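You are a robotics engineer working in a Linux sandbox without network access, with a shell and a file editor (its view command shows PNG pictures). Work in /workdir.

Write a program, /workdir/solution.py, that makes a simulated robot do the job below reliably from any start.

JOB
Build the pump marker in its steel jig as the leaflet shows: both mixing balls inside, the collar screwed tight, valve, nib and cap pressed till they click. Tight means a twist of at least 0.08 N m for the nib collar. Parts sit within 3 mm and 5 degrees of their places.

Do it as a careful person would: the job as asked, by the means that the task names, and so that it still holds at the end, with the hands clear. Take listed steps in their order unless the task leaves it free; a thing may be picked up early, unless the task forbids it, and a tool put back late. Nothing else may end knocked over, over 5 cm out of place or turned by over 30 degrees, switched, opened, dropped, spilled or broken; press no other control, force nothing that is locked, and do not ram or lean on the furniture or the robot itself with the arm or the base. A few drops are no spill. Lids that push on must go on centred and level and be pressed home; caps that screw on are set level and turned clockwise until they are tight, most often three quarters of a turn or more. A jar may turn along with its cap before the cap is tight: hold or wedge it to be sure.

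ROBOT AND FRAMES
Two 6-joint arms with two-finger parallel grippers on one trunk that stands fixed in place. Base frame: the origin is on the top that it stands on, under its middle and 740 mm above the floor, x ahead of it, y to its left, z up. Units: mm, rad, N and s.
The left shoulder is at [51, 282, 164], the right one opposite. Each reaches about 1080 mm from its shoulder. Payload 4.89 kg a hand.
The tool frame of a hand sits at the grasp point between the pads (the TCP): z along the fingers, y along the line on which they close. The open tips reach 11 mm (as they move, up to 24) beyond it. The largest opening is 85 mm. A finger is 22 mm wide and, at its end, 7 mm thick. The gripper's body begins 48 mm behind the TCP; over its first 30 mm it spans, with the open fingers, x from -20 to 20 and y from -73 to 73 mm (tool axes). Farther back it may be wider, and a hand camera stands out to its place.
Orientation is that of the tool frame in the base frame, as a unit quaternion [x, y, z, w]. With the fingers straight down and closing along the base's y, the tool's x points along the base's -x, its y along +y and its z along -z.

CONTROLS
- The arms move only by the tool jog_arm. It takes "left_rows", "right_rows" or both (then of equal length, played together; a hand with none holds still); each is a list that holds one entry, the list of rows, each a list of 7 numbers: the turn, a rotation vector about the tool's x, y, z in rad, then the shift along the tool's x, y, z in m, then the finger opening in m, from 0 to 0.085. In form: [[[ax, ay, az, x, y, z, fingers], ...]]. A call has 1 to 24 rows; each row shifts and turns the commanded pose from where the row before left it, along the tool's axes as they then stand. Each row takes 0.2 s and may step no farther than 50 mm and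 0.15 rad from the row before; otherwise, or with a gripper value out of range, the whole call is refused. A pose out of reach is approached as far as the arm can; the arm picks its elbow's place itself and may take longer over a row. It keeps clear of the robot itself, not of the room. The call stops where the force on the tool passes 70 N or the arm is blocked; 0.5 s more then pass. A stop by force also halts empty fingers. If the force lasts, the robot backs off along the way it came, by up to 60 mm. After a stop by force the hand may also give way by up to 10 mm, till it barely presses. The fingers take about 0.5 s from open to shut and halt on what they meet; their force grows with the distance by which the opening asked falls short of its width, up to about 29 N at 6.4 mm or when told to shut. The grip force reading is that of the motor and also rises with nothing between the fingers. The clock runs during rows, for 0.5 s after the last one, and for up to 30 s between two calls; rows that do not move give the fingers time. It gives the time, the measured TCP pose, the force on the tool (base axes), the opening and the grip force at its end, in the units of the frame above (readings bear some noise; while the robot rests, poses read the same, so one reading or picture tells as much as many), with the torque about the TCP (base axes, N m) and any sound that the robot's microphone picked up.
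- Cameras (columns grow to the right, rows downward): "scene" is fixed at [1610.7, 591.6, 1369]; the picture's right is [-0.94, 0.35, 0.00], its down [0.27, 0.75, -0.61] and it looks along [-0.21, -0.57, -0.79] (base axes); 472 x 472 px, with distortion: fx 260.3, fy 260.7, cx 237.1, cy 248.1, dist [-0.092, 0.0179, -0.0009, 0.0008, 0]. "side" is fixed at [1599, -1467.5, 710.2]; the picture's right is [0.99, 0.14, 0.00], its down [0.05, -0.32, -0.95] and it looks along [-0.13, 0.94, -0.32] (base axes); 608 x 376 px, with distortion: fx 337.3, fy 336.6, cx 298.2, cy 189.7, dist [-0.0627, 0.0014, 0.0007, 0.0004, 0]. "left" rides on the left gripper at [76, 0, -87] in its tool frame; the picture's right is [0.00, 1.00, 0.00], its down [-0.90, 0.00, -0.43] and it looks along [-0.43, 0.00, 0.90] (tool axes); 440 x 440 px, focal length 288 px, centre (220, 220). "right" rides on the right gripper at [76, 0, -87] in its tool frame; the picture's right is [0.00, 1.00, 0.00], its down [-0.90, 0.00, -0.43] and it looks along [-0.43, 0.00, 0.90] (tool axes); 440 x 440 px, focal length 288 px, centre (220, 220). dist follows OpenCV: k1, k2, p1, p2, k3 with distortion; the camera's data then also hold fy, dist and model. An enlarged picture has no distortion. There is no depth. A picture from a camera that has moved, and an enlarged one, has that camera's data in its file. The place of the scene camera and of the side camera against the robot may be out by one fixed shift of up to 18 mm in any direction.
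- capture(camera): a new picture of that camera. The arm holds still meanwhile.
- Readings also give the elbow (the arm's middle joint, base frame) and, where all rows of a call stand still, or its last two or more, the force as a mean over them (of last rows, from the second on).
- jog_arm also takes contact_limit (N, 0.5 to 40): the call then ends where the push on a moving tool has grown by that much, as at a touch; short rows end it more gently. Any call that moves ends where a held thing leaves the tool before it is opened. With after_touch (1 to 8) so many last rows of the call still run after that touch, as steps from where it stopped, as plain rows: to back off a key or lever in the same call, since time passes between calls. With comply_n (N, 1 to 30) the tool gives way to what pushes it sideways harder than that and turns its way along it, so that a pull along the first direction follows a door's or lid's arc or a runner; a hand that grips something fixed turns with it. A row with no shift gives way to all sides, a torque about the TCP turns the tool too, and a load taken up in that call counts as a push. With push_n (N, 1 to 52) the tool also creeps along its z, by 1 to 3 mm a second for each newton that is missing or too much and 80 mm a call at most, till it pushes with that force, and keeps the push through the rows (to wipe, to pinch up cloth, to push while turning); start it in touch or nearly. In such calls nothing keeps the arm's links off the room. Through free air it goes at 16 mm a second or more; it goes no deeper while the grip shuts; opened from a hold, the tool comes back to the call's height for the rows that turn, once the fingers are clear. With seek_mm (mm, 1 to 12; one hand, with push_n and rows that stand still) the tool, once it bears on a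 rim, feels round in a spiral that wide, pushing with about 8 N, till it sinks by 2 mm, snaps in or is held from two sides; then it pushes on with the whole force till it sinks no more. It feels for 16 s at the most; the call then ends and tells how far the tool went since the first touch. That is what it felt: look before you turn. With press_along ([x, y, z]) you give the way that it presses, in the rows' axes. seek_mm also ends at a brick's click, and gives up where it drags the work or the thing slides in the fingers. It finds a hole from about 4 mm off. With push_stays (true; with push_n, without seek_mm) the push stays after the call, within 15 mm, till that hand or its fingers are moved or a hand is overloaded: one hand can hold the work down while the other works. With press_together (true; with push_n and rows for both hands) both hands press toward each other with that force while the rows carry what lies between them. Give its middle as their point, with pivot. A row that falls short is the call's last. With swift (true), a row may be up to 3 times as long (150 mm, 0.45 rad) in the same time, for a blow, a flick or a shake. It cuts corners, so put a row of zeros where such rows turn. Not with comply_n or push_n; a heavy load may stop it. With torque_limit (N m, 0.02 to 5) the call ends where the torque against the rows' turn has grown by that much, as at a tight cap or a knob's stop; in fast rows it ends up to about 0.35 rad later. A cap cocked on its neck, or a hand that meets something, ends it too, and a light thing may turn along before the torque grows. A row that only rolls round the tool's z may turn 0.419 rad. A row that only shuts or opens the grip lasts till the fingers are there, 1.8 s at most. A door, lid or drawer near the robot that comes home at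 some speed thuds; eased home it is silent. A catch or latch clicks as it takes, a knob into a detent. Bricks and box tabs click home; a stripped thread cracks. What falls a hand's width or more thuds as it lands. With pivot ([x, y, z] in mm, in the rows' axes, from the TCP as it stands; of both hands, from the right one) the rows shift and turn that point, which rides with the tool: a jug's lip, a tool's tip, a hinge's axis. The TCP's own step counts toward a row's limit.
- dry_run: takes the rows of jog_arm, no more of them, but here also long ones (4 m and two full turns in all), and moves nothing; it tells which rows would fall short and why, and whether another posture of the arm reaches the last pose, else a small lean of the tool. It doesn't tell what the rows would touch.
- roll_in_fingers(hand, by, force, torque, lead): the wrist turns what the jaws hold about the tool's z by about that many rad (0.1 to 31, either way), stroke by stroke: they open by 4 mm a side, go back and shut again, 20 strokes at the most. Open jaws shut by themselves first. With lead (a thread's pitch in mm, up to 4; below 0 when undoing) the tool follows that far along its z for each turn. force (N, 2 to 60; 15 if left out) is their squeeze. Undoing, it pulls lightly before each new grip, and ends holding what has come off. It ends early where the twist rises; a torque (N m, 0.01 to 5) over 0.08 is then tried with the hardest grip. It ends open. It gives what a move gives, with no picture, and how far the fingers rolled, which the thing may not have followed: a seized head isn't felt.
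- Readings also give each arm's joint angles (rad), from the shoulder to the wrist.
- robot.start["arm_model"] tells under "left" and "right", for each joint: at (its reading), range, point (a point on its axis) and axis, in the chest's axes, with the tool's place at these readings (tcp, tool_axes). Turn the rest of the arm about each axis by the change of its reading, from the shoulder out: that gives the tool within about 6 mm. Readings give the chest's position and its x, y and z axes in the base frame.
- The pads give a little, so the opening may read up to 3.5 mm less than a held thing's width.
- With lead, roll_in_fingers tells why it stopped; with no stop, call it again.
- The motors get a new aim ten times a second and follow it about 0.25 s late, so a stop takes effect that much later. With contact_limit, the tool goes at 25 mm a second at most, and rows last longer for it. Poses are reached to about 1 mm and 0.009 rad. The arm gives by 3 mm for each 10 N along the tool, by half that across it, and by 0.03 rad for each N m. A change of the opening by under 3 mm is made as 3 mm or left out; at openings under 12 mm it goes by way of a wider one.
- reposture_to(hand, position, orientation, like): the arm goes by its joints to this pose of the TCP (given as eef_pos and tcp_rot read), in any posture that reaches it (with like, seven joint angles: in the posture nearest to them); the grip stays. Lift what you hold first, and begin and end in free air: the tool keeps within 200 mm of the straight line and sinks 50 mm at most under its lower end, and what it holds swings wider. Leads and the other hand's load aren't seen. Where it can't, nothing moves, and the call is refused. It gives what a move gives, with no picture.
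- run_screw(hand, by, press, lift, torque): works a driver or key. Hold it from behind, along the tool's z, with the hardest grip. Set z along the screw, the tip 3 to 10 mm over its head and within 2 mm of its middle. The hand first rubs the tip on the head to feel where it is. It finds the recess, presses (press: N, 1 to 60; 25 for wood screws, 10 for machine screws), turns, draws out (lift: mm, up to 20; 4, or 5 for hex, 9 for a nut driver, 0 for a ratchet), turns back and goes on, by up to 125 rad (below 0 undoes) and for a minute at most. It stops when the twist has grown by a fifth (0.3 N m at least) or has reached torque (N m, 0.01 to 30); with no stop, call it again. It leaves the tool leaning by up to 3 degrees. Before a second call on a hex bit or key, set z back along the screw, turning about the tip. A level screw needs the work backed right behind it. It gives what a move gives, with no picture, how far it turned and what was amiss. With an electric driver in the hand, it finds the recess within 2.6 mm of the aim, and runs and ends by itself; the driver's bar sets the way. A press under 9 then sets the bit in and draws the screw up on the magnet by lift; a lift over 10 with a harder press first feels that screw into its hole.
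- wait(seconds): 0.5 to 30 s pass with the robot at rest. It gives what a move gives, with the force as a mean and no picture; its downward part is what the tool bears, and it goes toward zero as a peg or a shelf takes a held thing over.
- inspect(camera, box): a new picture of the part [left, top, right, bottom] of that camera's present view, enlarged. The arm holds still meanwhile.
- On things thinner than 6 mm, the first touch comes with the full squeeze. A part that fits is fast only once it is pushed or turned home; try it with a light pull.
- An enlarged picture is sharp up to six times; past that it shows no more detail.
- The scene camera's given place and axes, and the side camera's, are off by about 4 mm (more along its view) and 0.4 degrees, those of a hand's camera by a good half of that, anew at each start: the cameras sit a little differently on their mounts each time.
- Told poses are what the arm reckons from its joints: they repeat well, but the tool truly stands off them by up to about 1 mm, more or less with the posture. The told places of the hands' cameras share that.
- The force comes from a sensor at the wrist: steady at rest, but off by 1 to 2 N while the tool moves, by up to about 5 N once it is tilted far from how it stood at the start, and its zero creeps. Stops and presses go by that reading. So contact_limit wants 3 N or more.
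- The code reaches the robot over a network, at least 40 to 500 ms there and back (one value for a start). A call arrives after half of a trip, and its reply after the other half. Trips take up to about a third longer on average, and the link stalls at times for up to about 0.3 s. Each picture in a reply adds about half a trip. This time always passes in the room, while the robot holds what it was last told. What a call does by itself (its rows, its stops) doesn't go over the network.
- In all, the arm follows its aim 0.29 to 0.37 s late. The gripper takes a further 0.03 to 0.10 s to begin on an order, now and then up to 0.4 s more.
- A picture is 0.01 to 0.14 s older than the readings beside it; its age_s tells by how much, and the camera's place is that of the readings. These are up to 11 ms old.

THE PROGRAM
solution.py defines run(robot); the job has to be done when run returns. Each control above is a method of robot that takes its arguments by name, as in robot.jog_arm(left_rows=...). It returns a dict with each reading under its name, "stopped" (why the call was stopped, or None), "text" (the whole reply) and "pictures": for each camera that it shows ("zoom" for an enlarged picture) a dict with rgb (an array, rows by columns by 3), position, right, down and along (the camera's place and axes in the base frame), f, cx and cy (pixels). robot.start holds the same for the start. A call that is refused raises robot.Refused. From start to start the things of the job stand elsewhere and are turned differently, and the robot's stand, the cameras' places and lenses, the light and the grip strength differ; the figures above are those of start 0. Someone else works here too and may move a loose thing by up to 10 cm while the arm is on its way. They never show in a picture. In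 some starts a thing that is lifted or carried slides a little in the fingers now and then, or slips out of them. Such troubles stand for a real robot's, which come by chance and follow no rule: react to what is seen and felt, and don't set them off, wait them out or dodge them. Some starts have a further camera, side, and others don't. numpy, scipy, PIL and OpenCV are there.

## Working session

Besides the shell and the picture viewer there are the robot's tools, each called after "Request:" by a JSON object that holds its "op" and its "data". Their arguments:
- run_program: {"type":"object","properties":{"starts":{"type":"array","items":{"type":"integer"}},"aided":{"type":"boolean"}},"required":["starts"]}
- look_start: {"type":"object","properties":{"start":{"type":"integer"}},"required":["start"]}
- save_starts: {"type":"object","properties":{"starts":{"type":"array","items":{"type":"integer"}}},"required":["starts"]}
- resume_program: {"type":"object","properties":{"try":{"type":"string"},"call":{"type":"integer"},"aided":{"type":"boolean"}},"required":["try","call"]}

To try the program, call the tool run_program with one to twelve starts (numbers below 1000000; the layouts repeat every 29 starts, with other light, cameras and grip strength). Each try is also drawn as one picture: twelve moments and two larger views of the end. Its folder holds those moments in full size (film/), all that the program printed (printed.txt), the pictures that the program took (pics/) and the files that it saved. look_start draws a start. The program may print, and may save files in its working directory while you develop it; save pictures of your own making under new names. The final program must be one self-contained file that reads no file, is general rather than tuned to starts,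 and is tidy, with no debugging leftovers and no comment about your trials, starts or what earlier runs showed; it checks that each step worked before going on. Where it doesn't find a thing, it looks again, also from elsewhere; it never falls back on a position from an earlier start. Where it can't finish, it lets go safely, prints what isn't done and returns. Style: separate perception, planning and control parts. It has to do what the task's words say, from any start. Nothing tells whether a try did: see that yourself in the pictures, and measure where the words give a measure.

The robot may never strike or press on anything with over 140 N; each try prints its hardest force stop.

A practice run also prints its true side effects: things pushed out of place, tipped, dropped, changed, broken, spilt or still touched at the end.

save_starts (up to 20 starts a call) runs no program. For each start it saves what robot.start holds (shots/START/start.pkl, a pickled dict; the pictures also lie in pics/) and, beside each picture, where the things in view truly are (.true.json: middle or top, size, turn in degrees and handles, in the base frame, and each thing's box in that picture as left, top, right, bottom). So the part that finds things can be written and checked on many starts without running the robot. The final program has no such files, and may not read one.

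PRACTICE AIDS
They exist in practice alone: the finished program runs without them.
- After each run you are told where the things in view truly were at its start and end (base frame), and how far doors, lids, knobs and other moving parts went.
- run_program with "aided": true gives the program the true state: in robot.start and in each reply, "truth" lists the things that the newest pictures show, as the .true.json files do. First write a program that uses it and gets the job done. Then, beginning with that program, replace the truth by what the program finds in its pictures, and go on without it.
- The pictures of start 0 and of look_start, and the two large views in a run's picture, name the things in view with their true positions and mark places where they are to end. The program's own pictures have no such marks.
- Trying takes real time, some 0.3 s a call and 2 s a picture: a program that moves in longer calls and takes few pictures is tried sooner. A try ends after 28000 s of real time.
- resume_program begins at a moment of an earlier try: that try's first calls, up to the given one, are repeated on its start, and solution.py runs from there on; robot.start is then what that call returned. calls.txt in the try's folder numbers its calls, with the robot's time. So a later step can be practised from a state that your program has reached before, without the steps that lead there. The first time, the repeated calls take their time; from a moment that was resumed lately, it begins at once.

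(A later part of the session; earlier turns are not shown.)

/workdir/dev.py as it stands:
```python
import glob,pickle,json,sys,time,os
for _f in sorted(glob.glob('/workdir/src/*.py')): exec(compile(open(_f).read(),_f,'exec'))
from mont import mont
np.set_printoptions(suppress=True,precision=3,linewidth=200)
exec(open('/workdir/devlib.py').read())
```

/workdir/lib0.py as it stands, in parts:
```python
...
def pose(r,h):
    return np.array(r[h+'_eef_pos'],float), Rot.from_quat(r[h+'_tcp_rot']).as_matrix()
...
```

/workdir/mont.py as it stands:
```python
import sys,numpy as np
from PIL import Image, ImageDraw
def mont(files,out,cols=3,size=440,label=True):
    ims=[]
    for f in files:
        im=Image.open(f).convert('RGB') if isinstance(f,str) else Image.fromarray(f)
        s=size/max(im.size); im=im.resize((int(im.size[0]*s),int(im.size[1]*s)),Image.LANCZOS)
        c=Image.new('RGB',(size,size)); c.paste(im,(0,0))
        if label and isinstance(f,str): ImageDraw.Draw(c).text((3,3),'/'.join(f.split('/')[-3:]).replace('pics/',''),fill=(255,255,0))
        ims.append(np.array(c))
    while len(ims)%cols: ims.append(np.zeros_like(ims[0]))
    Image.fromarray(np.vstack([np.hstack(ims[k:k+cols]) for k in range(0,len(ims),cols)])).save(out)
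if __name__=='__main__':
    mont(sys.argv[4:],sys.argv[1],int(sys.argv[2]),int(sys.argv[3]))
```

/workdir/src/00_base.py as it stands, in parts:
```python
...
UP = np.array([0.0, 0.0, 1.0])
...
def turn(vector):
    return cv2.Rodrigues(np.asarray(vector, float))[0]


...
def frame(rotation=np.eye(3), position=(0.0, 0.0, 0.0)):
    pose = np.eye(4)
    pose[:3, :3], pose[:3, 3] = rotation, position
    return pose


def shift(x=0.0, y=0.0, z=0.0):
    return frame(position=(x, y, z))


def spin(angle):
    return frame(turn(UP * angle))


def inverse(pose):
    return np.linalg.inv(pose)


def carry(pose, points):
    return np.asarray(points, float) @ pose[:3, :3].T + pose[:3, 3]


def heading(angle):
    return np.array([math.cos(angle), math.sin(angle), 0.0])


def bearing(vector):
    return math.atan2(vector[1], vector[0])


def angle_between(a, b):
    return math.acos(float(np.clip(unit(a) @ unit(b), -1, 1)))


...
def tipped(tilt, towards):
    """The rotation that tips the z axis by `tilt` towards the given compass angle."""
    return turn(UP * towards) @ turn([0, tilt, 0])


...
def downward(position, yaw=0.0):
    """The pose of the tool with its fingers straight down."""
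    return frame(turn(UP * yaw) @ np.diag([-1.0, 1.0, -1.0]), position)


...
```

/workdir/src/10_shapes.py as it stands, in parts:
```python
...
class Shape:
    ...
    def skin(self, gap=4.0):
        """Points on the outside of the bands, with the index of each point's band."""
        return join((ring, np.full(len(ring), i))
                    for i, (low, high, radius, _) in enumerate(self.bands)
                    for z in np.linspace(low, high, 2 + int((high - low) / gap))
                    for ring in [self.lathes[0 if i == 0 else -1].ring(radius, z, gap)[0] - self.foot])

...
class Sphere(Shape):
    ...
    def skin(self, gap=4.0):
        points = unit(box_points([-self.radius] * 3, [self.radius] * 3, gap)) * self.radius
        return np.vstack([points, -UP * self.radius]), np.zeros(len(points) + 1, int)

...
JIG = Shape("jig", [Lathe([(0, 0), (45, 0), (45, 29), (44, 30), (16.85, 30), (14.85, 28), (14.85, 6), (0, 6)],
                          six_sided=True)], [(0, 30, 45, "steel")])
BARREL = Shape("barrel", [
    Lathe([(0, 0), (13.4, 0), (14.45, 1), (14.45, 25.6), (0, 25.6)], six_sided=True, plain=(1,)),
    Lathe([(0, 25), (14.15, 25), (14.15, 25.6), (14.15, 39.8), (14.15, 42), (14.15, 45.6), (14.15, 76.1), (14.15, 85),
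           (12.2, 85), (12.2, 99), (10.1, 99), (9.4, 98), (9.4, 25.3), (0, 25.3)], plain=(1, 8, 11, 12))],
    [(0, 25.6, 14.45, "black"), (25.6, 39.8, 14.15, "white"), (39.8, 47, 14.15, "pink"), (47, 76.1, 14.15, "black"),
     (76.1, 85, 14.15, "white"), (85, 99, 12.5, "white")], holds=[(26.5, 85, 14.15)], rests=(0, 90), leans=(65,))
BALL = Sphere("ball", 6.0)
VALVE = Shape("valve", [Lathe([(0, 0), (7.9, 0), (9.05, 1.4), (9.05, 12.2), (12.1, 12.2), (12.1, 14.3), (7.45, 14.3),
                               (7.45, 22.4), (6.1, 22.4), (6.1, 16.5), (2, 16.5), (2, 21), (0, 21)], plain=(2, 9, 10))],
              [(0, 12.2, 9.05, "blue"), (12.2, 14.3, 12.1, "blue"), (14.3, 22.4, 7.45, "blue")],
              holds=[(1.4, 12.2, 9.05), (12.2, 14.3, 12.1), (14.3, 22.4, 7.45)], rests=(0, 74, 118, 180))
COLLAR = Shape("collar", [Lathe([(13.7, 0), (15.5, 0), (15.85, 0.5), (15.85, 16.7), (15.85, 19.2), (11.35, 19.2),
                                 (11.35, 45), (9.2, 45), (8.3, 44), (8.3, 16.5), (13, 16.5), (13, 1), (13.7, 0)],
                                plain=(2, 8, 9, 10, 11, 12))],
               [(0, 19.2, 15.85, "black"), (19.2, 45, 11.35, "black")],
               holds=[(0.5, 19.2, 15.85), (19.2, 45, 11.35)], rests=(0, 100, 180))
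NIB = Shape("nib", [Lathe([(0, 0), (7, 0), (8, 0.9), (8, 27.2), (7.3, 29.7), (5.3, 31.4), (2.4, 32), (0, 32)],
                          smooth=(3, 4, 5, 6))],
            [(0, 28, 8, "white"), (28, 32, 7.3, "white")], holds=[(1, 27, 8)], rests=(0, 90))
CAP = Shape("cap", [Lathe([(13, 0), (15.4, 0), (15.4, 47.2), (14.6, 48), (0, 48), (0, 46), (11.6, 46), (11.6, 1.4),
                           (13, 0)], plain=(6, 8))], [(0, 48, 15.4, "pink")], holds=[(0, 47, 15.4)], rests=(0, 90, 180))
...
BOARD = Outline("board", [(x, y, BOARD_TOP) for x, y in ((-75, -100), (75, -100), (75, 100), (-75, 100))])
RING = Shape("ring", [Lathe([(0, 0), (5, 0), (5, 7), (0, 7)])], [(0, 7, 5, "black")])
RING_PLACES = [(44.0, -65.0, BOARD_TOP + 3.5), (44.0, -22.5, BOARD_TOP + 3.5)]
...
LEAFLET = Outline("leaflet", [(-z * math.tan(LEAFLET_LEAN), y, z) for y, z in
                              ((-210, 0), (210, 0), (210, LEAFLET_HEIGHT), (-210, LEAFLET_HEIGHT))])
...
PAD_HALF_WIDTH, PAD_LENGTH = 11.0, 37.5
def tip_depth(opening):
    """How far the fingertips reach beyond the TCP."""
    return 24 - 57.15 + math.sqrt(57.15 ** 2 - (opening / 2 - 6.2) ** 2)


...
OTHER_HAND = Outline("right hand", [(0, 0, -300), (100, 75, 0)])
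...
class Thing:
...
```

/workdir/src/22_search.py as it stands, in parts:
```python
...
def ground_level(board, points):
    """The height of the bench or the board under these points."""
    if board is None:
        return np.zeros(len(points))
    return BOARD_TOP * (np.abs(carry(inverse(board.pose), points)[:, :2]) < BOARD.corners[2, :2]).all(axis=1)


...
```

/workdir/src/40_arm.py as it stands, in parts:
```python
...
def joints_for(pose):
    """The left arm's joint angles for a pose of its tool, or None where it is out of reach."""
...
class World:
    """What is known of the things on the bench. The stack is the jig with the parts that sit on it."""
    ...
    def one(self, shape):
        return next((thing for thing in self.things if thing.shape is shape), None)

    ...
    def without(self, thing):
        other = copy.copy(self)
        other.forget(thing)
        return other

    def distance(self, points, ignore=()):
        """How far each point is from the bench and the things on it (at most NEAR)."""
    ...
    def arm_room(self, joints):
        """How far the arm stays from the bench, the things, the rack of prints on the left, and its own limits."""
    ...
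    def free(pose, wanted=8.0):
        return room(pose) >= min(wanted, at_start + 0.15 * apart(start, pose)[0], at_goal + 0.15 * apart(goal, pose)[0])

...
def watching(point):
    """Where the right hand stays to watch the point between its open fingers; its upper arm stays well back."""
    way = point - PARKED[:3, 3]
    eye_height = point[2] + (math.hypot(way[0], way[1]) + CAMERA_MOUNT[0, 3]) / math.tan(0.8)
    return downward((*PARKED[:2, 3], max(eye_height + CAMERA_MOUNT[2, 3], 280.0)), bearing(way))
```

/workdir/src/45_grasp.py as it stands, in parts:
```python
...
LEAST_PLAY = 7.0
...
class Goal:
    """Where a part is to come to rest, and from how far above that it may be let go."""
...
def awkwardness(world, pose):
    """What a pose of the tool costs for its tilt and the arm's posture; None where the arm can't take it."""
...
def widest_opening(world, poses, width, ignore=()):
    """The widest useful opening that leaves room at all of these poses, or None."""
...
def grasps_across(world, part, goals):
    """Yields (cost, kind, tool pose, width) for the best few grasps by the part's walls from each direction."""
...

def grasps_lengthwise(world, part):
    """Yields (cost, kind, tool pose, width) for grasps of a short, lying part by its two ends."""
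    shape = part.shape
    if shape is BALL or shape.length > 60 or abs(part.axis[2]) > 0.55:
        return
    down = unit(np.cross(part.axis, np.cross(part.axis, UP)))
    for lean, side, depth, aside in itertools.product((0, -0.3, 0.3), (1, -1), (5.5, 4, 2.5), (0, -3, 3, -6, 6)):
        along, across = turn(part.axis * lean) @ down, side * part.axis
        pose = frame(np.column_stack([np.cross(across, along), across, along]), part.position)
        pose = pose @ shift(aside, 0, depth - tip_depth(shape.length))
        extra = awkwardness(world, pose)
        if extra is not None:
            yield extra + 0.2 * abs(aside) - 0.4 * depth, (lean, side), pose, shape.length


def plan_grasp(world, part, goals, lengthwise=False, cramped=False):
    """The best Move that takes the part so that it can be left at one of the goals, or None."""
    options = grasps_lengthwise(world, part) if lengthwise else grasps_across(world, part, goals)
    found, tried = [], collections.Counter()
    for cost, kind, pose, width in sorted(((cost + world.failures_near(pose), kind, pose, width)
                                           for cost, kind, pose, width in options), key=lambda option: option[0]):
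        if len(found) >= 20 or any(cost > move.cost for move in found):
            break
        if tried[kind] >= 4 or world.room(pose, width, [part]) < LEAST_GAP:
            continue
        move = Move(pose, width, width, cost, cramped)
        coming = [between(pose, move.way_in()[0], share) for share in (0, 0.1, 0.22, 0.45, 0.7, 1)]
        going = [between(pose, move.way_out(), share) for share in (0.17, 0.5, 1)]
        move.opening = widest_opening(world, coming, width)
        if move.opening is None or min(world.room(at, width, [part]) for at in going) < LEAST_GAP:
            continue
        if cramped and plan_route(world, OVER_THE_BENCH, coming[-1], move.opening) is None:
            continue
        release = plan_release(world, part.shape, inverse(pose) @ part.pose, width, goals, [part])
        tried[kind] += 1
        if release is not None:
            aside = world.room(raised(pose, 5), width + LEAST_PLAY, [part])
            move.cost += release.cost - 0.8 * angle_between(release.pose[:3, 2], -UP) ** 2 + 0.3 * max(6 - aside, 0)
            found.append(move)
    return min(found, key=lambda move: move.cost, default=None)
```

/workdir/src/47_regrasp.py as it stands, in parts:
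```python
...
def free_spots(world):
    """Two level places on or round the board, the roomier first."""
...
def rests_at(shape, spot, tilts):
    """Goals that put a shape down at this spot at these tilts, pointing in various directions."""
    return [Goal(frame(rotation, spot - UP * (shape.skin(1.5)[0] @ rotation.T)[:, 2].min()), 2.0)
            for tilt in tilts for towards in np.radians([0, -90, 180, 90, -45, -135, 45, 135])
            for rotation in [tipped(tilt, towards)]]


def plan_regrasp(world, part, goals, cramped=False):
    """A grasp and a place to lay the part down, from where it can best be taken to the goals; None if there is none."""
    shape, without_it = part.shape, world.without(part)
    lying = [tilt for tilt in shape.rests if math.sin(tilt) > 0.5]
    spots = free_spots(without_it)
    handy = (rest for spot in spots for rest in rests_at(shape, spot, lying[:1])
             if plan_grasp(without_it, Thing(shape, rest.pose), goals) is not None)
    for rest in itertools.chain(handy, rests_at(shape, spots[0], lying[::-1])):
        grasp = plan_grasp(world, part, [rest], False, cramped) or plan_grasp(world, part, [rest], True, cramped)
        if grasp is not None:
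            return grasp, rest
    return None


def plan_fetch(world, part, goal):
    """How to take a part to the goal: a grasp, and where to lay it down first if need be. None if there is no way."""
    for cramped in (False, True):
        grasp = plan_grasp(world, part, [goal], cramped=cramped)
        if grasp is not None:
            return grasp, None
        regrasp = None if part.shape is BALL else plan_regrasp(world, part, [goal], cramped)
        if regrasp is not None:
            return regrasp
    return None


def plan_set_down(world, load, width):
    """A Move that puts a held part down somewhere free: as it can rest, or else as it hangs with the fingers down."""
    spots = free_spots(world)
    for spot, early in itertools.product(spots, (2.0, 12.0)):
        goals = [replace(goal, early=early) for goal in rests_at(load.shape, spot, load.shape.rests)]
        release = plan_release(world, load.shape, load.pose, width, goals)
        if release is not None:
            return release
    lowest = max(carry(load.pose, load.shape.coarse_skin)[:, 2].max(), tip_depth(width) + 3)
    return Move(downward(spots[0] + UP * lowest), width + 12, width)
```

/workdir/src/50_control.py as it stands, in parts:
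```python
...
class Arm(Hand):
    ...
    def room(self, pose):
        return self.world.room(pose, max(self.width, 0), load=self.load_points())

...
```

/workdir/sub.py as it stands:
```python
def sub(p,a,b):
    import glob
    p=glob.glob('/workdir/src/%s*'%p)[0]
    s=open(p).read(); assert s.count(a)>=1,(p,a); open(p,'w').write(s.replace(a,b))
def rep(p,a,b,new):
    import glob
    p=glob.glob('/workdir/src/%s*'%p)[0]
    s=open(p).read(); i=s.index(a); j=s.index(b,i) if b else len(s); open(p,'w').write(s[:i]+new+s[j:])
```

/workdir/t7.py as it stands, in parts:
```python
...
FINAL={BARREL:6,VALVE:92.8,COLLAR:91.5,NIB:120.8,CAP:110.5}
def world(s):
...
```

```bash
cd /workdir; for d in runs/064_start*; do echo; echo $d; awk '/STEP valve/,/STEP collar/' $d/log.txt | grep "INJ\|TROUBLE\|take\|lay\|close\|survey\|wedge\|   down\|pushed\|pressed\|  top\|heard: " | sed 's/  */ /g' | cut -c1-150 ; done
```

```text
runs/064_start160
STEP valve pressed in 261.0 299
 close valve 3 [542.44, 101.18, 11.65] -> [542.69, 101.8, 11.01] [0.94, 0.19, 0.28] 0.64 0.4
 take valve [567.3, 106.84, 28.42] [-0.47, -0.1, -0.88] [0.86, 0.18, -0.48] 14.9 32.9 False
INJECT askew 1.6 103.3
 top valve [-3.6, 0.76, 102.73] [35.83, -7.59] 0.54 [([480.0, -108.0, 111.0], 40, 'est', [479.7, -107.9, 111.3])]
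TROUBLE the valve does not sit straight on the stack [('jig', [477.0, -107.0, 15.0], 0), ('barrel', [477.0, -107.0, 56.0], 0), ('ball', [473.0, -110.0
 top valve [-3.61, 0.78, 102.71] [35.86, -7.69] 0.55 [([480.0, -108.0, 111.0], 40, 'est', [479.7, -108.0, 111.3])]
 close valve 3 [479.65, -108.0, 111.31] -> [479.36, -107.95, 111.21] [0.63, -0.13, 0.76] 0.69 0.37
 take valve [498.89, -112.05, 133.58] [-0.42, 0.09, -0.9] [-0.89, 0.19, 0.43] 14.9 32.9 False
 down True [0.58, -0.13, 100.76] [0.0, 0.8, -0.4] [([478.0, -107.0, 112.0], 0, 'est', [477.3, -107.0, 112.0])]
 wedge 99.96 [0.4, 0.1, 0.1] [([477.0, -107.0, 111.0], 0, 'est', [476.2, -106.7, 111.2])]
 wedge 99.86 [0.3, 0.1, 2.6] [([477.0, -107.0, 111.0], 0, 'est', [476.3, -106.7, 111.1])]
 wedge 99.26 [-0.3, 0.4, 6.1] [([477.0, -107.0, 110.0], 0, 'est', [476.5, -106.8, 110.5])]
 top valve [0.04, 0.08, 99.12] [0.74, -0.83] 0.57 [([477.0, -107.0, 110.0], 1, 'est', [476.2, -107.1, 110.3])]
 ! None ['heard: snap'] [475.93, -107.47, 139.02] [0.4, 0.1, 10.4] 0.0
 pressed 92.86 92.8 heard: snap 13.6

runs/064_start175
STEP valve pressed in 226.7 274
 close valve 3 [471.13, 157.69, 19.2] -> [471.84, 156.98, 19.43] [-0.0, 0.0, 1.0] 0.65 0.34
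 take valve [471.81, 157.09, 48.02] [0.0, -0.0, -1.0] [-0.71, 0.71, -0.0] 14.9 32.9 False
INJECT askew 1.56 103.96
 top valve [-1.11, -2.24, 101.13] [9.8, 23.64] 0.67 [([447.0, 68.0, 111.0], 26, 'est', [446.4, 68.7, 111.2])]
TROUBLE the valve does not sit straight on the stack [('jig', [446.0, 65.0, 15.0], 0), ('barrel', [446.0, 65.0, 56.0], 0), ('ball', [451.0, 63.0, 16.0
 top valve [-1.09, -2.2, 101.31] [9.75, 23.59] 0.67 [([447.0, 68.0, 111.0], 26, 'est', [446.4, 68.6, 111.3])]
 close valve 3 [446.39, 68.65, 111.34] -> [446.41, 68.89, 110.71] [0.17, 0.41, 0.9] 0.71 0.32
 take valve [451.74, 81.77, 137.25] [-0.07, -0.18, -0.98] [0.37, 0.91, -0.19] 14.9 32.9 False
 down True [-0.0, -0.48, 100.57] [-0.6, 0.6, 0.0] [([446.0, 65.0, 112.0], 1, 'est', [446.2, 65.5, 111.8])]
 wedge 100.57 [-1.0, 0.7, 3.1] [([447.0, 65.0, 112.0], 1, 'est', [446.2, 65.5, 111.8])]
 wedge 99.67 [-0.9, 1.0, 4.2] [([447.0, 65.0, 111.0], 1, 'est', [446.0, 65.3, 110.9])]
 wedge 98.67 [-1.6, 1.2, 6.6] [([447.0, 65.0, 110.0], 1, 'est', [446.2, 65.3, 109.9])]
 top valve [0.07, -0.1, 98.96] [-0.71, 0.3] 0.64 [([446.0, 65.0, 110.0], 1, 'est', [445.7, 66.3, 110.2])]
 ! None ['heard: snap'] [445.88, 66.02, 139.0] [-0.5, 0.2, 11.4] 0.0
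 pressed 92.64 92.8 heard: snap 13.9

runs/064_start176
STEP valve pressed in 276.1 306
 close valve 3 [338.45, 215.47, 12.11] -> [338.02, 215.31, 11.92] [-0.87, -0.13, -0.47] 0.73 0.46
 take valve [329.46, 214.08, 28.92] [0.23, 0.03, -0.97] [-0.96, -0.14, -0.23] 24.2 42.2 False
 lay [548.68, -23.72, 29.59] [0.51, -0.0, -0.86]
 close valve 3 [554.16, -22.96, 12.18] -> [553.97, -23.12, 11.55] [0.96, 0.02, 0.28] 0.68 0.44
 take valve [579.03, -22.69, 28.56] [-0.48, -0.01, -0.88] [0.88, 0.01, -0.48] 14.9 32.9 False
INJECT askew 1.1 102.99
 top valve [-1.69, 3.58, 102.89] [13.16, -34.11] 0.66 [([398.0, -119.0, 111.0], 40, 'est', [398.8, -118.8, 111.5])]
TROUBLE the valve does not sit straight on the stack [('jig', [397.0, -116.0, 15.0], 0), ('barrel', [397.0, -116.0, 56.0], 0), ('ball', [396.0, -111.0
 top valve [-1.71, 3.51, 102.81] [13.16, -34.11] 0.68 [([398.0, -119.0, 111.0], 40, 'est', [398.8, -118.6, 111.4])]
 close valve 3 [398.82, -118.59, 111.44] -> [399.26, -119.01, 110.86] [0.23, -0.59, 0.77] 0.72 0.45
 take valve [405.28, -134.28, 136.96] [-0.06, 0.16, -0.99] [0.36, -0.92, -0.17] 14.9 32.9 False
 down True [-0.35, -0.3, 101.57] [2.3, 0.1, 1.2] [([398.0, -116.0, 113.0], 0, 'est', [397.5, -116.2, 112.8])]
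 wedge 101.67 [1.5, 0.4, 3.0] [([398.0, -116.0, 113.0], 0, 'est', [397.6, -116.2, 112.9])]
 wedge 101.47 [1.2, 0.4, 5.4] [([398.0, -116.0, 113.0], 0, 'est', [397.6, -116.3, 112.7])]
 wedge 99.27 [1.0, -0.1, 5.0] [([398.0, -117.0, 111.0], 0, 'est', [398.0, -116.3, 110.5])]
 top valve [-0.26, 0.22, 99.56] [-0.4, -0.12] 0.62 [([397.0, -116.0, 111.0], 1, 'est', [397.6, -115.5, 110.8])]
 ! None ['heard: snap'] [398.86, -116.48, 139.22] [-1.5, 0.2, 17.3] 0.0
 pressed 93.15 92.8 heard: snap 18.6

runs/064_start181
STEP valve pressed in 246.7 293
 close valve 3 [509.38, 195.35, 19.21] -> [509.06, 195.76, 19.43] [-0.0, -0.0, 1.0] 0.62 0.2
 take valve [509.0, 195.75, 48.01] [0.0, 0.0, -1.0] [-0.97, 0.26, -0.0] 14.9 32.9 False
INJECT askew 3.94 103.27
 top valve [1.89, -2.54, 102.07] [-18.17, 27.15] 0.68 [([545.0, -65.0, 111.0], 35, 'est', [544.8, -66.5, 111.3])]
TROUBLE the valve does not sit straight on the stack [('jig', [547.0, -68.0, 15.0], 0), ('barrel', [547.0, -68.0, 56.0], 0), ('ball', [543.0, -64.0, 2
 top valve [1.92, -2.56, 101.89] [-18.2, 27.15] 0.68 [([545.0, -65.0, 111.0], 35, 'est', [544.8, -66.6, 111.1])]
 close valve 3 [544.75, -66.6, 111.09] -> [545.0, -66.69, 111.69] [-0.31, 0.47, 0.82] 0.73 0.41
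 take valve [535.25, -51.92, 135.89] [0.19, -0.28, -0.94] [-0.52, 0.79, -0.34] 14.9 32.9 False
 down True [0.26, 0.22, 101.22] [1.1, 1.1, 0.5] [([547.0, -68.0, 113.0], 1, 'est', [546.6, -69.0, 112.4])]
 wedge 101.22 [0.8, 1.4, 3.0] [([547.0, -68.0, 113.0], 1, 'est', [546.6, -69.1, 112.4])]
 wedge 101.12 [0.4, 1.9, 5.0] [([547.0, -68.0, 113.0], 1, 'est', [546.7, -69.2, 112.3])]
 wedge 100.22 [0.4, 1.6, 5.6] [([547.0, -69.0, 112.0], 0, 'est', [546.8, -69.4, 111.4])]
 wedge 99.01 [1.1, 2.7, 8.1] [([547.0, -69.0, 110.0], 0, 'est', [546.7, -69.6, 110.2])]
 top valve [-0.08, 0.17, 99.03] [-0.4, -0.2] 0.63 [([547.0, -68.0, 110.0], 0, 'est', [545.9, -69.0, 110.2])]
 ! None ['heard: snap'] [546.2, -69.93, 139.5] [0.5, 2.3, 16.9] 0.0
 pressed 93.44 92.8 heard: snap 19.4

runs/064_start183
STEP valve pressed in 275.6 342
 close valve 3 [604.72, 207.7, 11.2] -> [604.7, 208.27, 11.48] [-0.0, -0.0, -1.0] 0.66 0.37
 take valve [620.67, 212.54, 23.24] [-0.84, -0.22, -0.5] [-0.48, -0.13, 0.87] 24.2 42.2 False
 lay [597.53, -29.59, 25.85] [-0.72, -0.0, -0.7]
 close valve 3 [582.1, -29.59, 12.34] -> [581.67, -29.63, 11.32] [-0.96, -0.01, 0.27] 0.62 0.4
 take valve [556.41, -29.94, 28.15] [0.49, 0.01, -0.87] [-0.87, -0.01, -0.49] 14.9 32.9 False
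TROUBLE the arm stopped: stopped in row 6 (left hand): the arm was blocked; the commanded pose is now the measured one [('jig', [423.0, -92.0, 15.0], 
 lay [589.39, 300.41, 41.08] [-0.67, -0.0, -0.74]
 close valve 3 [581.99, 300.77, 15.08] -> [580.98, 300.61, 11.11] [0.0, -0.0, 1.0] 0.54 0.24
 take valve [581.04, 300.59, 40.01] [-0.0, 0.0, -1.0] [-1.0, 0.01, 0.0] 14.9 32.9 False
 down True [0.15, 0.36, 101.4] [0.6, 0.3, 0.0] [([423.0, -92.0, 113.0], 0, 'est', [423.4, -92.5, 112.6])]
 wedge 101.4 [0.3, 0.1, 2.7] [([423.0, -92.0, 113.0], 0, 'est', [423.5, -92.5, 112.6])]
 wedge 101.4 [0.3, 0.4, 5.1] [([423.0, -92.0, 113.0], 0, 'est', [423.6, -92.7, 112.6])]
 wedge 100.8 [-0.6, 0.6, 8.4] [([424.0, -92.0, 112.0], 0, 'est', [423.8, -92.9, 112.0])]
 wedge 99.2 [-0.4, 0.4, 7.3] [([423.0, -92.0, 110.0], 0, 'est', [423.6, -93.0, 110.4])]
 top valve [-0.0, 0.17, 99.14] [-0.42, -0.33] 0.57 [([423.0, -92.0, 110.0], 1, 'est', [423.6, -92.9, 110.3])]
 ! None ['heard: snap'] [424.26, -94.14, 139.02] [-0.4, 0.2, 16.0] 0.0
 pressed 92.65 92.8 heard: snap 18.3

runs/064_start309
STEP valve pressed in 311.6 351
 close valve 3 [489.68, 129.73, 19.22] -> [489.49, 129.75, 19.24] [-0.0, 0.0, 1.0] 0.66 0.38
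 take valve [489.42, 129.84, 48.02] [0.0, -0.0, -1.0] [-0.97, 0.26, -0.0] 14.9 32.9 False
INJECT askew 4.16 103.92
 top valve [2.77, -2.11, 102.2] [-28.33, 18.17] 0.64 [([427.0, -44.0, 111.0], 36, 'est', [426.8, -43.7, 111.3])]
TROUBLE the valve does not sit straight on the stack [('jig', [430.0, -45.0, 15.0], 0), ('barrel', [430.0, -45.0, 56.0], 0), ('ball', [426.0, -49.0, 2
 top valve [2.8, -1.98, 102.42] [-28.45, 17.89] 0.63 [([427.0, -44.0, 111.0], 36, 'est', [427.0, -43.7, 111.5])]
 close valve 3 [426.99, -43.68, 111.49] -> [426.85, -43.96, 110.87] [-0.49, 0.32, 0.81] 0.66 0.37
 take valve [411.58, -34.0, 134.67] [0.3, -0.2, -0.93] [-0.78, 0.51, -0.36] 14.9 32.9 False
 down True [-0.21, 0.14, 102.25] [1.3, 0.1, 0.4] [([430.0, -45.0, 113.0], 0, 'est', [429.6, -45.2, 113.4])]
 wedge 102.35 [1.1, -0.1, 2.7] [([430.0, -45.0, 113.0], 0, 'est', [429.7, -45.3, 113.5])]
 wedge 101.85 [0.7, 0.3, 6.1] [([430.0, -45.0, 113.0], 0, 'est', [429.9, -45.6, 113.0])]
 wedge 101.55 [0.7, 0.2, 6.8] [([431.0, -45.0, 113.0], 0, 'est', [430.1, -45.8, 112.7])]
 wedge 99.25 [0.4, 0.1, 5.3] [([431.0, -45.0, 110.0], 0, 'est', [430.4, -45.6, 110.4])]
 top valve [0.09, 0.07, 99.05] [-0.23, 0.05] 0.57 [([430.0, -45.0, 110.0], 0, 'est', [429.8, -45.0, 110.2])]
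 ! None ['heard: snap'] [430.37, -45.78, 138.54] [-0.6, 0.5, 16.5] 0.0
 pressed 92.38 92.8 heard: snap 19.5
```

```bash
cd /workdir && cat runs/062_start311/printed.txt | tail -5; ls runs/063_start311/*.pkl | head -3; grep survey runs/063_start311/log.txt | head -2 | cut -c1-600; cat > t24.py <<'E'
exec(open('dev.py').read())
cv2.setNumThreads(1)
def mkworld():
    W=World(); b=Thing(BOARD,shift(540,135)@spin(0))
    W.things=[b,Thing(LEAFLET,shift(402,-14)@spin(math.radians(-2)))]
    W.things+=[Thing(RING,b.pose@shift(*p)) for p in RING_PLACES]
    jig=Thing(JIG,shift(534,-42,15)); W.stack=[jig]+[Thing(S,shift(534,-42,f+S.length/2)) for S,f in ((BARREL,6),(VALVE,92.8),(COLLAR,91.5))]
    W.things+=W.stack+[Thing(OTHER_HAND,watching(jig.position+UP*110)),Thing(CAP,shift(500,229,32))]
    return W
if __name__=='__main__':
  for az in (60,-60,120,-120,30,-30,0,90):
    W=mkworld(); p=Thing(NIB,frame(tipped(math.pi/2,math.radians(az)),(417,37,8)))
    sk=carry(p.pose,p.shape.skin(1.5)[0]); d=W.one(LEAFLET).distance(sk).min(); p.pose=shift(-d)@p.pose
    W.things.append(p); t=time.time()
    goal=Goal(shift(534,-42,122+16),3)
    r=plan_fetch(W,p,goal)
    print(az,p.position,None if r is None else (r[0].pose[:3,2],r[0].cramped,r[0].width,r[1] is not None),round(time.time()-t,1))
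E
python3 t24.py
```

```text
Stopped, because the nib lies where the fingers can't take it. Not done: nib pressed in, cap pressed on.
runs/063_start311/k001.pkl
runs/063_start311/k002.pkl
runs/063_start311/k003.pkl
 survey 9 [('board', [538.0, 135.0, 0.0], 0.78), ('leaflet', [400.0, -13.0, 0.0], 0.94), ('jig', [532.0, -42.0, 15.0], 0.0), ('barrel', [561.0, 63.0, 58.0], 0.38), ('cap', [494.0, 229.0, 23.0], 0.64), ('valve', [540.0, 121.0, 19.0], 0.48), ('collar', [546.0, 209.0, 21.0], 0.45), ('nib', [458.0, 74.0, 15.0], 0.7), ('ball', [620.0, 176.0, 6.0], 0.65), ('ball', [450.0, 225.0, 6.0], 0.6)]
 survey 9 [('board', [540.0, 135.0, 0.0], 0.83), ('leaflet', [402.0, -14.0, 0.0], 0.93), ('jig', [534.0, -42.0, 15.0], 0.0), ('barrel', [563.0, 63.0, 58.0], 0.39), ('cap', [496.0, 229.0, 23.0], 0.67), ('valve', [542.0, 121.0, 19.0], 0.5), ('collar', [547.0, 209.0, 23.0], 0.47), ('nib', [460.0, 75.0, 15.0], 0.72), ('ball', [622.0, 176.0, 6.0], 0.65), ('ball', [452.0, 225.0, 6.0], 0.6)]
Still running in the background as job /tmp/bash_jobs.1000/49e2102db502 (pid 14008).
```

```bash
cat /tmp/bash_jobs.1000/49e2102db502/stdout | tail -8 | cut -c1-200; cat /tmp/bash_jobs.1000/49e2102db502/stderr; ps aux | grep t24 | head -3; cat /workdir/par.sh
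```

```text
Stopped, because the nib lies where the fingers can't take it. Not done: nib pressed in, cap pressed on.
runs/063_start311/k001.pkl
runs/063_start311/k002.pkl
runs/063_start311/k003.pkl
 survey 9 [('board', [538.0, 135.0, 0.0], 0.78), ('leaflet', [400.0, -13.0, 0.0], 0.94), ('jig', [532.0, -42.0, 15.0], 0.0), ('barrel', [561.0, 63.0, 58.0], 0.38), ('cap', [494.0, 229.0, 23.0], 0.64),
 survey 9 [('board', [540.0, 135.0, 0.0], 0.83), ('leaflet', [402.0, -14.0, 0.0], 0.93), ('jig', [534.0, -42.0, 15.0], 0.0), ('barrel', [563.0, 63.0, 58.0], 0.39), ('cap', [496.0, 229.0, 23.0], 0.67),
agent    14041  0.0  0.0   4320  2672 ?        S    08:19   0:00 grep t24
export OMP_NUM_THREADS=1; python3 $1 $(seq 116 130) > v/o1.txt 2>&1 &  python3 $1 $(seq 131 144) > v/o2.txt 2>&1; wait; cat v/o1.txt v/o2.txt
```

```bash
kill -- -$(cat /tmp/bash_jobs.1000/49e2102db502/pid); cd /workdir && cat > t25.py <<'E'
__name__='x'
exec(open('t24.py').read())
for az in (60,-60,0,90,-90):
    W=mkworld(); p=Thing(NIB,frame(tipped(math.pi/2,math.radians(az)),(417,37,8)))
    sk=carry(p.pose,p.shape.skin(1.5)[0]); d=W.one(LEAFLET).distance(sk).min(); p.pose=shift(-d)@p.pose
    W.things.append(p); t=time.time()
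    goal=Goal(shift(534,-42,122+16),3)
    G=list(grasps_across(W,p,[goal])); print(az,p.position,'options',len(G),round(time.time()-t,1))
    R=np.array([W.room(g[2],g[3],[p]) for g in G]); print('  room',np.sort(R)[::-1][:8] if len(R) else '')
    rest=rests_at(NIB,free_spots(W.without(p))[0],[math.pi/2])[0]
    G=list(grasps_across(W,p,[rest])); R=np.array([W.room(g[2],g[3],[p]) for g in G]); print('  rest options',len(G),'room',np.sort(R)[::-1][:8] if len(R) else '',flush=True)
    for k in np.argsort(-R)[:3]: print('    ',G[k][2][:3,2],G[k][2][:3,0],R[k],W.arm_room(joints_for(G[k][2])),widest_opening(W,[G[k][2]],G[k][3]))
    for yaw in np.arange(-5,7)*math.pi/6:
        pose=downward(p.position+UP*(8+24),yaw); j=joints_for(pose)
        print('%d:%.0f/%.0f'%(round(math.degrees(yaw)),W.room(pose,0,[p]),-99 if j is None else W.arm_room(j)),end=' ')
    print()
E
timeout 300 python3 t25.py
```

```text
60 [415.449  37.      8.   ] options 16 3.2
  room [-1.194 -1.194 -1.264 -1.264 -1.744 -1.744 -3.51  -3.51 ]
  rest options 16 room [-1.744 -1.744 -2.223 -2.223 -2.293 -2.293 -3.51  -3.51 ]
     [-0.354 -0.612 -0.707] [-0.354 -0.612  0.707] -1.7435972730469969 61.35040513116502 None
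     [-0.354 -0.612 -0.707] [ 0.354  0.612 -0.707] -1.7435972730469969 61.35040513116502 None
     [-0.354 -0.612 -0.707] [ 0.354  0.612 -0.707] -2.2230228116512003 60.59714876372459 None
-150:-3/11 -120:-10/11 -90:-10/11 -60:-9/11 -30:-11/11 0:-12/11 30:-12/11 60:-10/11 90:-10/11 120:-9/11 150:-inf/-99 180:8/11 
-60 [416.086  37.      8.   ] options 23 3.2
  room [ 0.699  0.699  0.079  0.079 -0.058 -1.351 -2.683 -5.647]
  rest options 25 room [ 0.777  0.777  0.079  0.079 -0.018 -0.062 -0.062 -0.203]
     [-0.354  0.612 -0.707] [-0.354  0.612  0.707] 0.776714035597843 7.329551821958212 None
     [-0.354  0.612 -0.707] [-0.354  0.612  0.707] 0.776714035597843 7.329551821958297 None
     [-0.25   0.433 -0.866] [ 0.433 -0.75  -0.5  ] 0.07864149315837032 19.58678165082523 None
-150:-2/11 -120:-10/11 -90:-10/11 -60:-10/11 -30:-11/11 0:-12/11 30:-12/11 60:-10/11 90:-10/11 120:-10/11 150:-inf/-99 180:9/11 
0 [419.445  37.      8.   ] options 28 3.1
  room [3.    3.    2.153 2.153 2.153 2.153 2.153 2.153]
  rest options 30 room [3.    3.    3.    2.5   2.5   2.5   2.5   2.153]
     [ 0. -0. -1.] [ 1. -0.  0.] 2.9999999999999964 8.7147891788304 34
     [ 0. -0. -1.] [ 1. -0.  0.] 2.9999999999999964 7.618565129894961 34
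     [ 0. -0. -1.] [ 1. -0.  0.] 2.9999999999999964 6.522817678010128 34
-150:1/14 -120:-11/14 -90:-11/14 -60:-10/14 -30:-11/14 0:-11/14 30:-12/14 60:-11/14 90:-11/14 120:-10/14 150:-inf/-99 180:12/14 
90 [409.932  37.      8.   ] options 0 3.1
  room 
  rest options 0 room 
-150:-7/6 -120:-11/6 -90:-11/6 -60:-11/6 -30:-11/6 0:-11/6 30:-12/6 60:-11/6 90:-11/6 120:-11/6 150:-inf/-99 180:3/6 
-90 [410.055  37.      8.   ] options 0 3.0
  room 
  rest options 0 room 
-150:-7/6 -120:-11/6 -90:-11/6 -60:-11/6 -30:-11/6 0:-11/6 30:-12/6 60:-11/6 90:-11/6 120:-11/6 150:-inf/-99 180:3/6 
```

```bash
cd /workdir && cp -r src bak/src_064 && python3 - <<'E'
from sub import *
sub('45','''def grasps_lengthwise(world, part):
''','''def grasps_lengthwise(world, part, goals):
''')
rep('45','def plan_grasp(','    found, tried','''def grasps_askew(world, part, goals):
    """Yields (cost, kind, tool pose, width) for pinches of a cornered part by whichever of its sides are free."""
    skin = carry(part.pose, part.shape.skin(1.5)[0])
    for step, lean, roll in itertools.product(range(24), (0, -0.35, 0.35), (0, -0.25, 0.25)):
        yaw = step * math.pi / 12
        middle = downward(part.position, bearing(part.axis) + yaw) @ frame(turn([roll, lean, 0]))
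        x, y, z = carry(inverse(middle), skin).T
        extra = awkwardness(world, middle @ shift(z=-20))
        for depth, aside in itertools.product((5, 2), (0, -4, 4, -8, 8)) if extra is not None else ():
            pinched = y[(np.abs(x - aside) < PAD_HALF_WIDTH) & (z < depth)]
            width = round(np.ptp(pinched))
            if width + LEAST_PLAY < 85:
                pose = middle @ shift(aside, (pinched.min() + pinched.max()) / 2, depth - tip_depth(width))
                skew = abs(math.sin(2 * yaw))
                yield extra + 3 * skew + 0.2 * abs(aside) - 0.4 * depth, (step, lean, roll), pose, width


def plan_grasp(world, part, goals, cramped=False, grasps=grasps_across):
    """The best Move that takes the part so that it can be left at one of the goals, or None."""
''')
sub('45','''                                           for cost, kind, pose, width in options), key=lambda option: option[0]):''','''                                           for cost, kind, pose, width in grasps(world, part, goals)),
                                          key=lambda option: option[0]):''')
rep('47','def plan_regrasp(','def plan_set_down','''def plan_regrasp(world, part, goals, cramped=False):
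    """A grasp and a place to lay the part down, from where it can best be taken to the goals; None if there is none."""
    shape, without_it = part.shape, world.without(part)
    lying = [tilt for tilt in shape.rests if math.sin(tilt) > 0.5]
    spots = free_spots(without_it)
    handy = (rest for spot in spots for rest in rests_at(shape, spot, lying[:1])
             if plan_grasp(without_it, Thing(shape, rest.pose), goals) is not None)
    kinds = [grasps for grasps in (grasps_across, grasps_lengthwise)
             if plan_grasp(world, part, [Goal(part.pose, 2.0)], cramped, grasps) is not None]
    for rest in itertools.chain(handy, rests_at(shape, spots[0], lying[::-1])) if kinds else ():
        for grasps in kinds:
            grasp = plan_grasp(world, part, [rest], cramped, grasps)
            if grasp is not None:
                return grasp, rest
    return None


def plan_rescue(world, part):
    """A rough pinch on a cornered part and a place in the open to leave it much as it lies; None if there is none."""
    for cramped, spot in itertools.product((False, True), free_spots(world.without(part))):
        rest = max(rests_at(part.shape, spot, part.shape.rests), key=lambda rest: rest.pose[:3, 2] @ part.axis)
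        grasp = plan_grasp(world, part, [rest], cramped, grasps_askew)
        if grasp is not None:
            return grasp, rest
    return None


def plan_fetch(world, part, goal):
    """How to take a part to the goal: a grasp, and where to lay it down first if need be. None if there is no way."""
    for cramped in (False, True):
        grasp = plan_grasp(world, part, [goal], cramped)
        if grasp is not None:
            return grasp, None
        regrasp = None if part.shape is BALL else plan_regrasp(world, part, [goal], cramped)
        if regrasp is not None:
            return regrasp
    return plan_rescue(world, part)


''')
E
cat > t26.py <<'E'
__name__='x'
exec(open('t7.py').read())
ST=[(BARREL,6,8),(BALL,101,6),(BALL,101,6),(VALVE,99,3),(COLLAR,97.6,3),(NIB,122,3),(CAP,111.5,8)]
def case(seed):
    r=np.random.default_rng(seed); W=world(116+seed%29); jig=W.one(JIG); W.stack=[jig]; k=r.integers(7)
    for S,f,e in ST[:k]:
        W.things.remove(W.one(S))
        if S is not BALL: W.things.append(Thing(S,jig.pose@shift(z=FINAL[S]+S.length/2-15))); W.stack.append(W.things[-1])
    S,f,e=ST[k]; part=W.one(S); W.things.remove(part); board=W.one(BOARD); p0=part.position
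    for _ in range(3000):
        rot=tipped(r.choice(S.rests),r.uniform(0,6.28)); sk=S.skin(2.5)[0]@rot.T
        p=p0*[1,1,0]+heading(r.uniform(0,6.28))*r.uniform(20,130); lv=ground_level(board,p[None])[0]
        p[2]=lv-sk[:,2].min(); 
        if lv and not ground_level(board,p+sk*0.6).all(): continue
        d={t:t.distance(sk+p).min() for t in W.things if not (t is board and lv)}
        t=min(d,key=d.get)
        if 0<d[t]<1.5 and (t.shape not in (BOARD,RING) or r.random()<0.15): break
    else: return None
    part=Thing(S,frame(rot,p)); W.things.append(part)
    return W,part,Goal(jig.pose@shift(z=f+S.length/2-15),e),t.shape.name
if sys.argv[0]=='t26.py':
  for seed in map(int,sys.argv[1:]):
    c=case(seed)
    if c is None: continue
    W,part,goal,by=c; t=time.time()
    _r=plan_rescue; used=[]
    def plan_rescue(w,p): used.append(1); return _r(w,p)
    g=plan_fetch(W,part,goal); plan_rescue=_r
    print(seed,part.shape.name,'t%.0f'%math.degrees(angle_between(part.axis,UP)),'by',by,'NONE' if g is None else 'RESCUE' if used else ('direct' if g[1] is None else 'regrasp')+' cramped'*g[0].cramped,'%.0fs'%(time.time()-t),flush=True)
E
export OMP_NUM_THREADS=1; (timeout 550 python3 t26.py $(seq 0 2 200) > v/o1.txt 2>&1 & timeout 550 python3 t26.py $(seq 1 2 200) > v/o2.txt 2>&1; wait); cat v/o1.txt v/o2.txt | grep -v direct; cat v/o1.txt v/o2.txt | wc -l
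```

```text
8 nib t90 by cap regrasp 11s
10 nib t90 by board regrasp 10s
16 valve t180 by cap regrasp 152s
18 cap t90 by leaflet regrasp 14s
22 nib t90 by board RESCUE 9s
24 ball t0 by valve NONE 18s
40 valve t180 by cap RESCUE 7s
44 collar t180 by cap regrasp 29s
54 ball t0 by cap NONE 29s
56 ball t0 by leaflet NONE 18s
62 valve t118 by nib regrasp 13s
66 cap t180 by leaflet regrasp 17s
1 valve t180 by board regrasp 108s
9 ball t0 by leaflet NONE 7s
13 cap t180 by board regrasp 17s
21 ball t0 by cap NONE 25s
25 valve t180 by nib regrasp 181s
31 valve t118 by leaflet regrasp 13s
37 ball t0 by cap NONE 29s
39 cap t180 by leaflet regrasp 15s
41 collar t180 by nib regrasp 15s
43 valve t180 by jig RESCUE 14s
63 valve t180 by leaflet regrasp 12s
67
```

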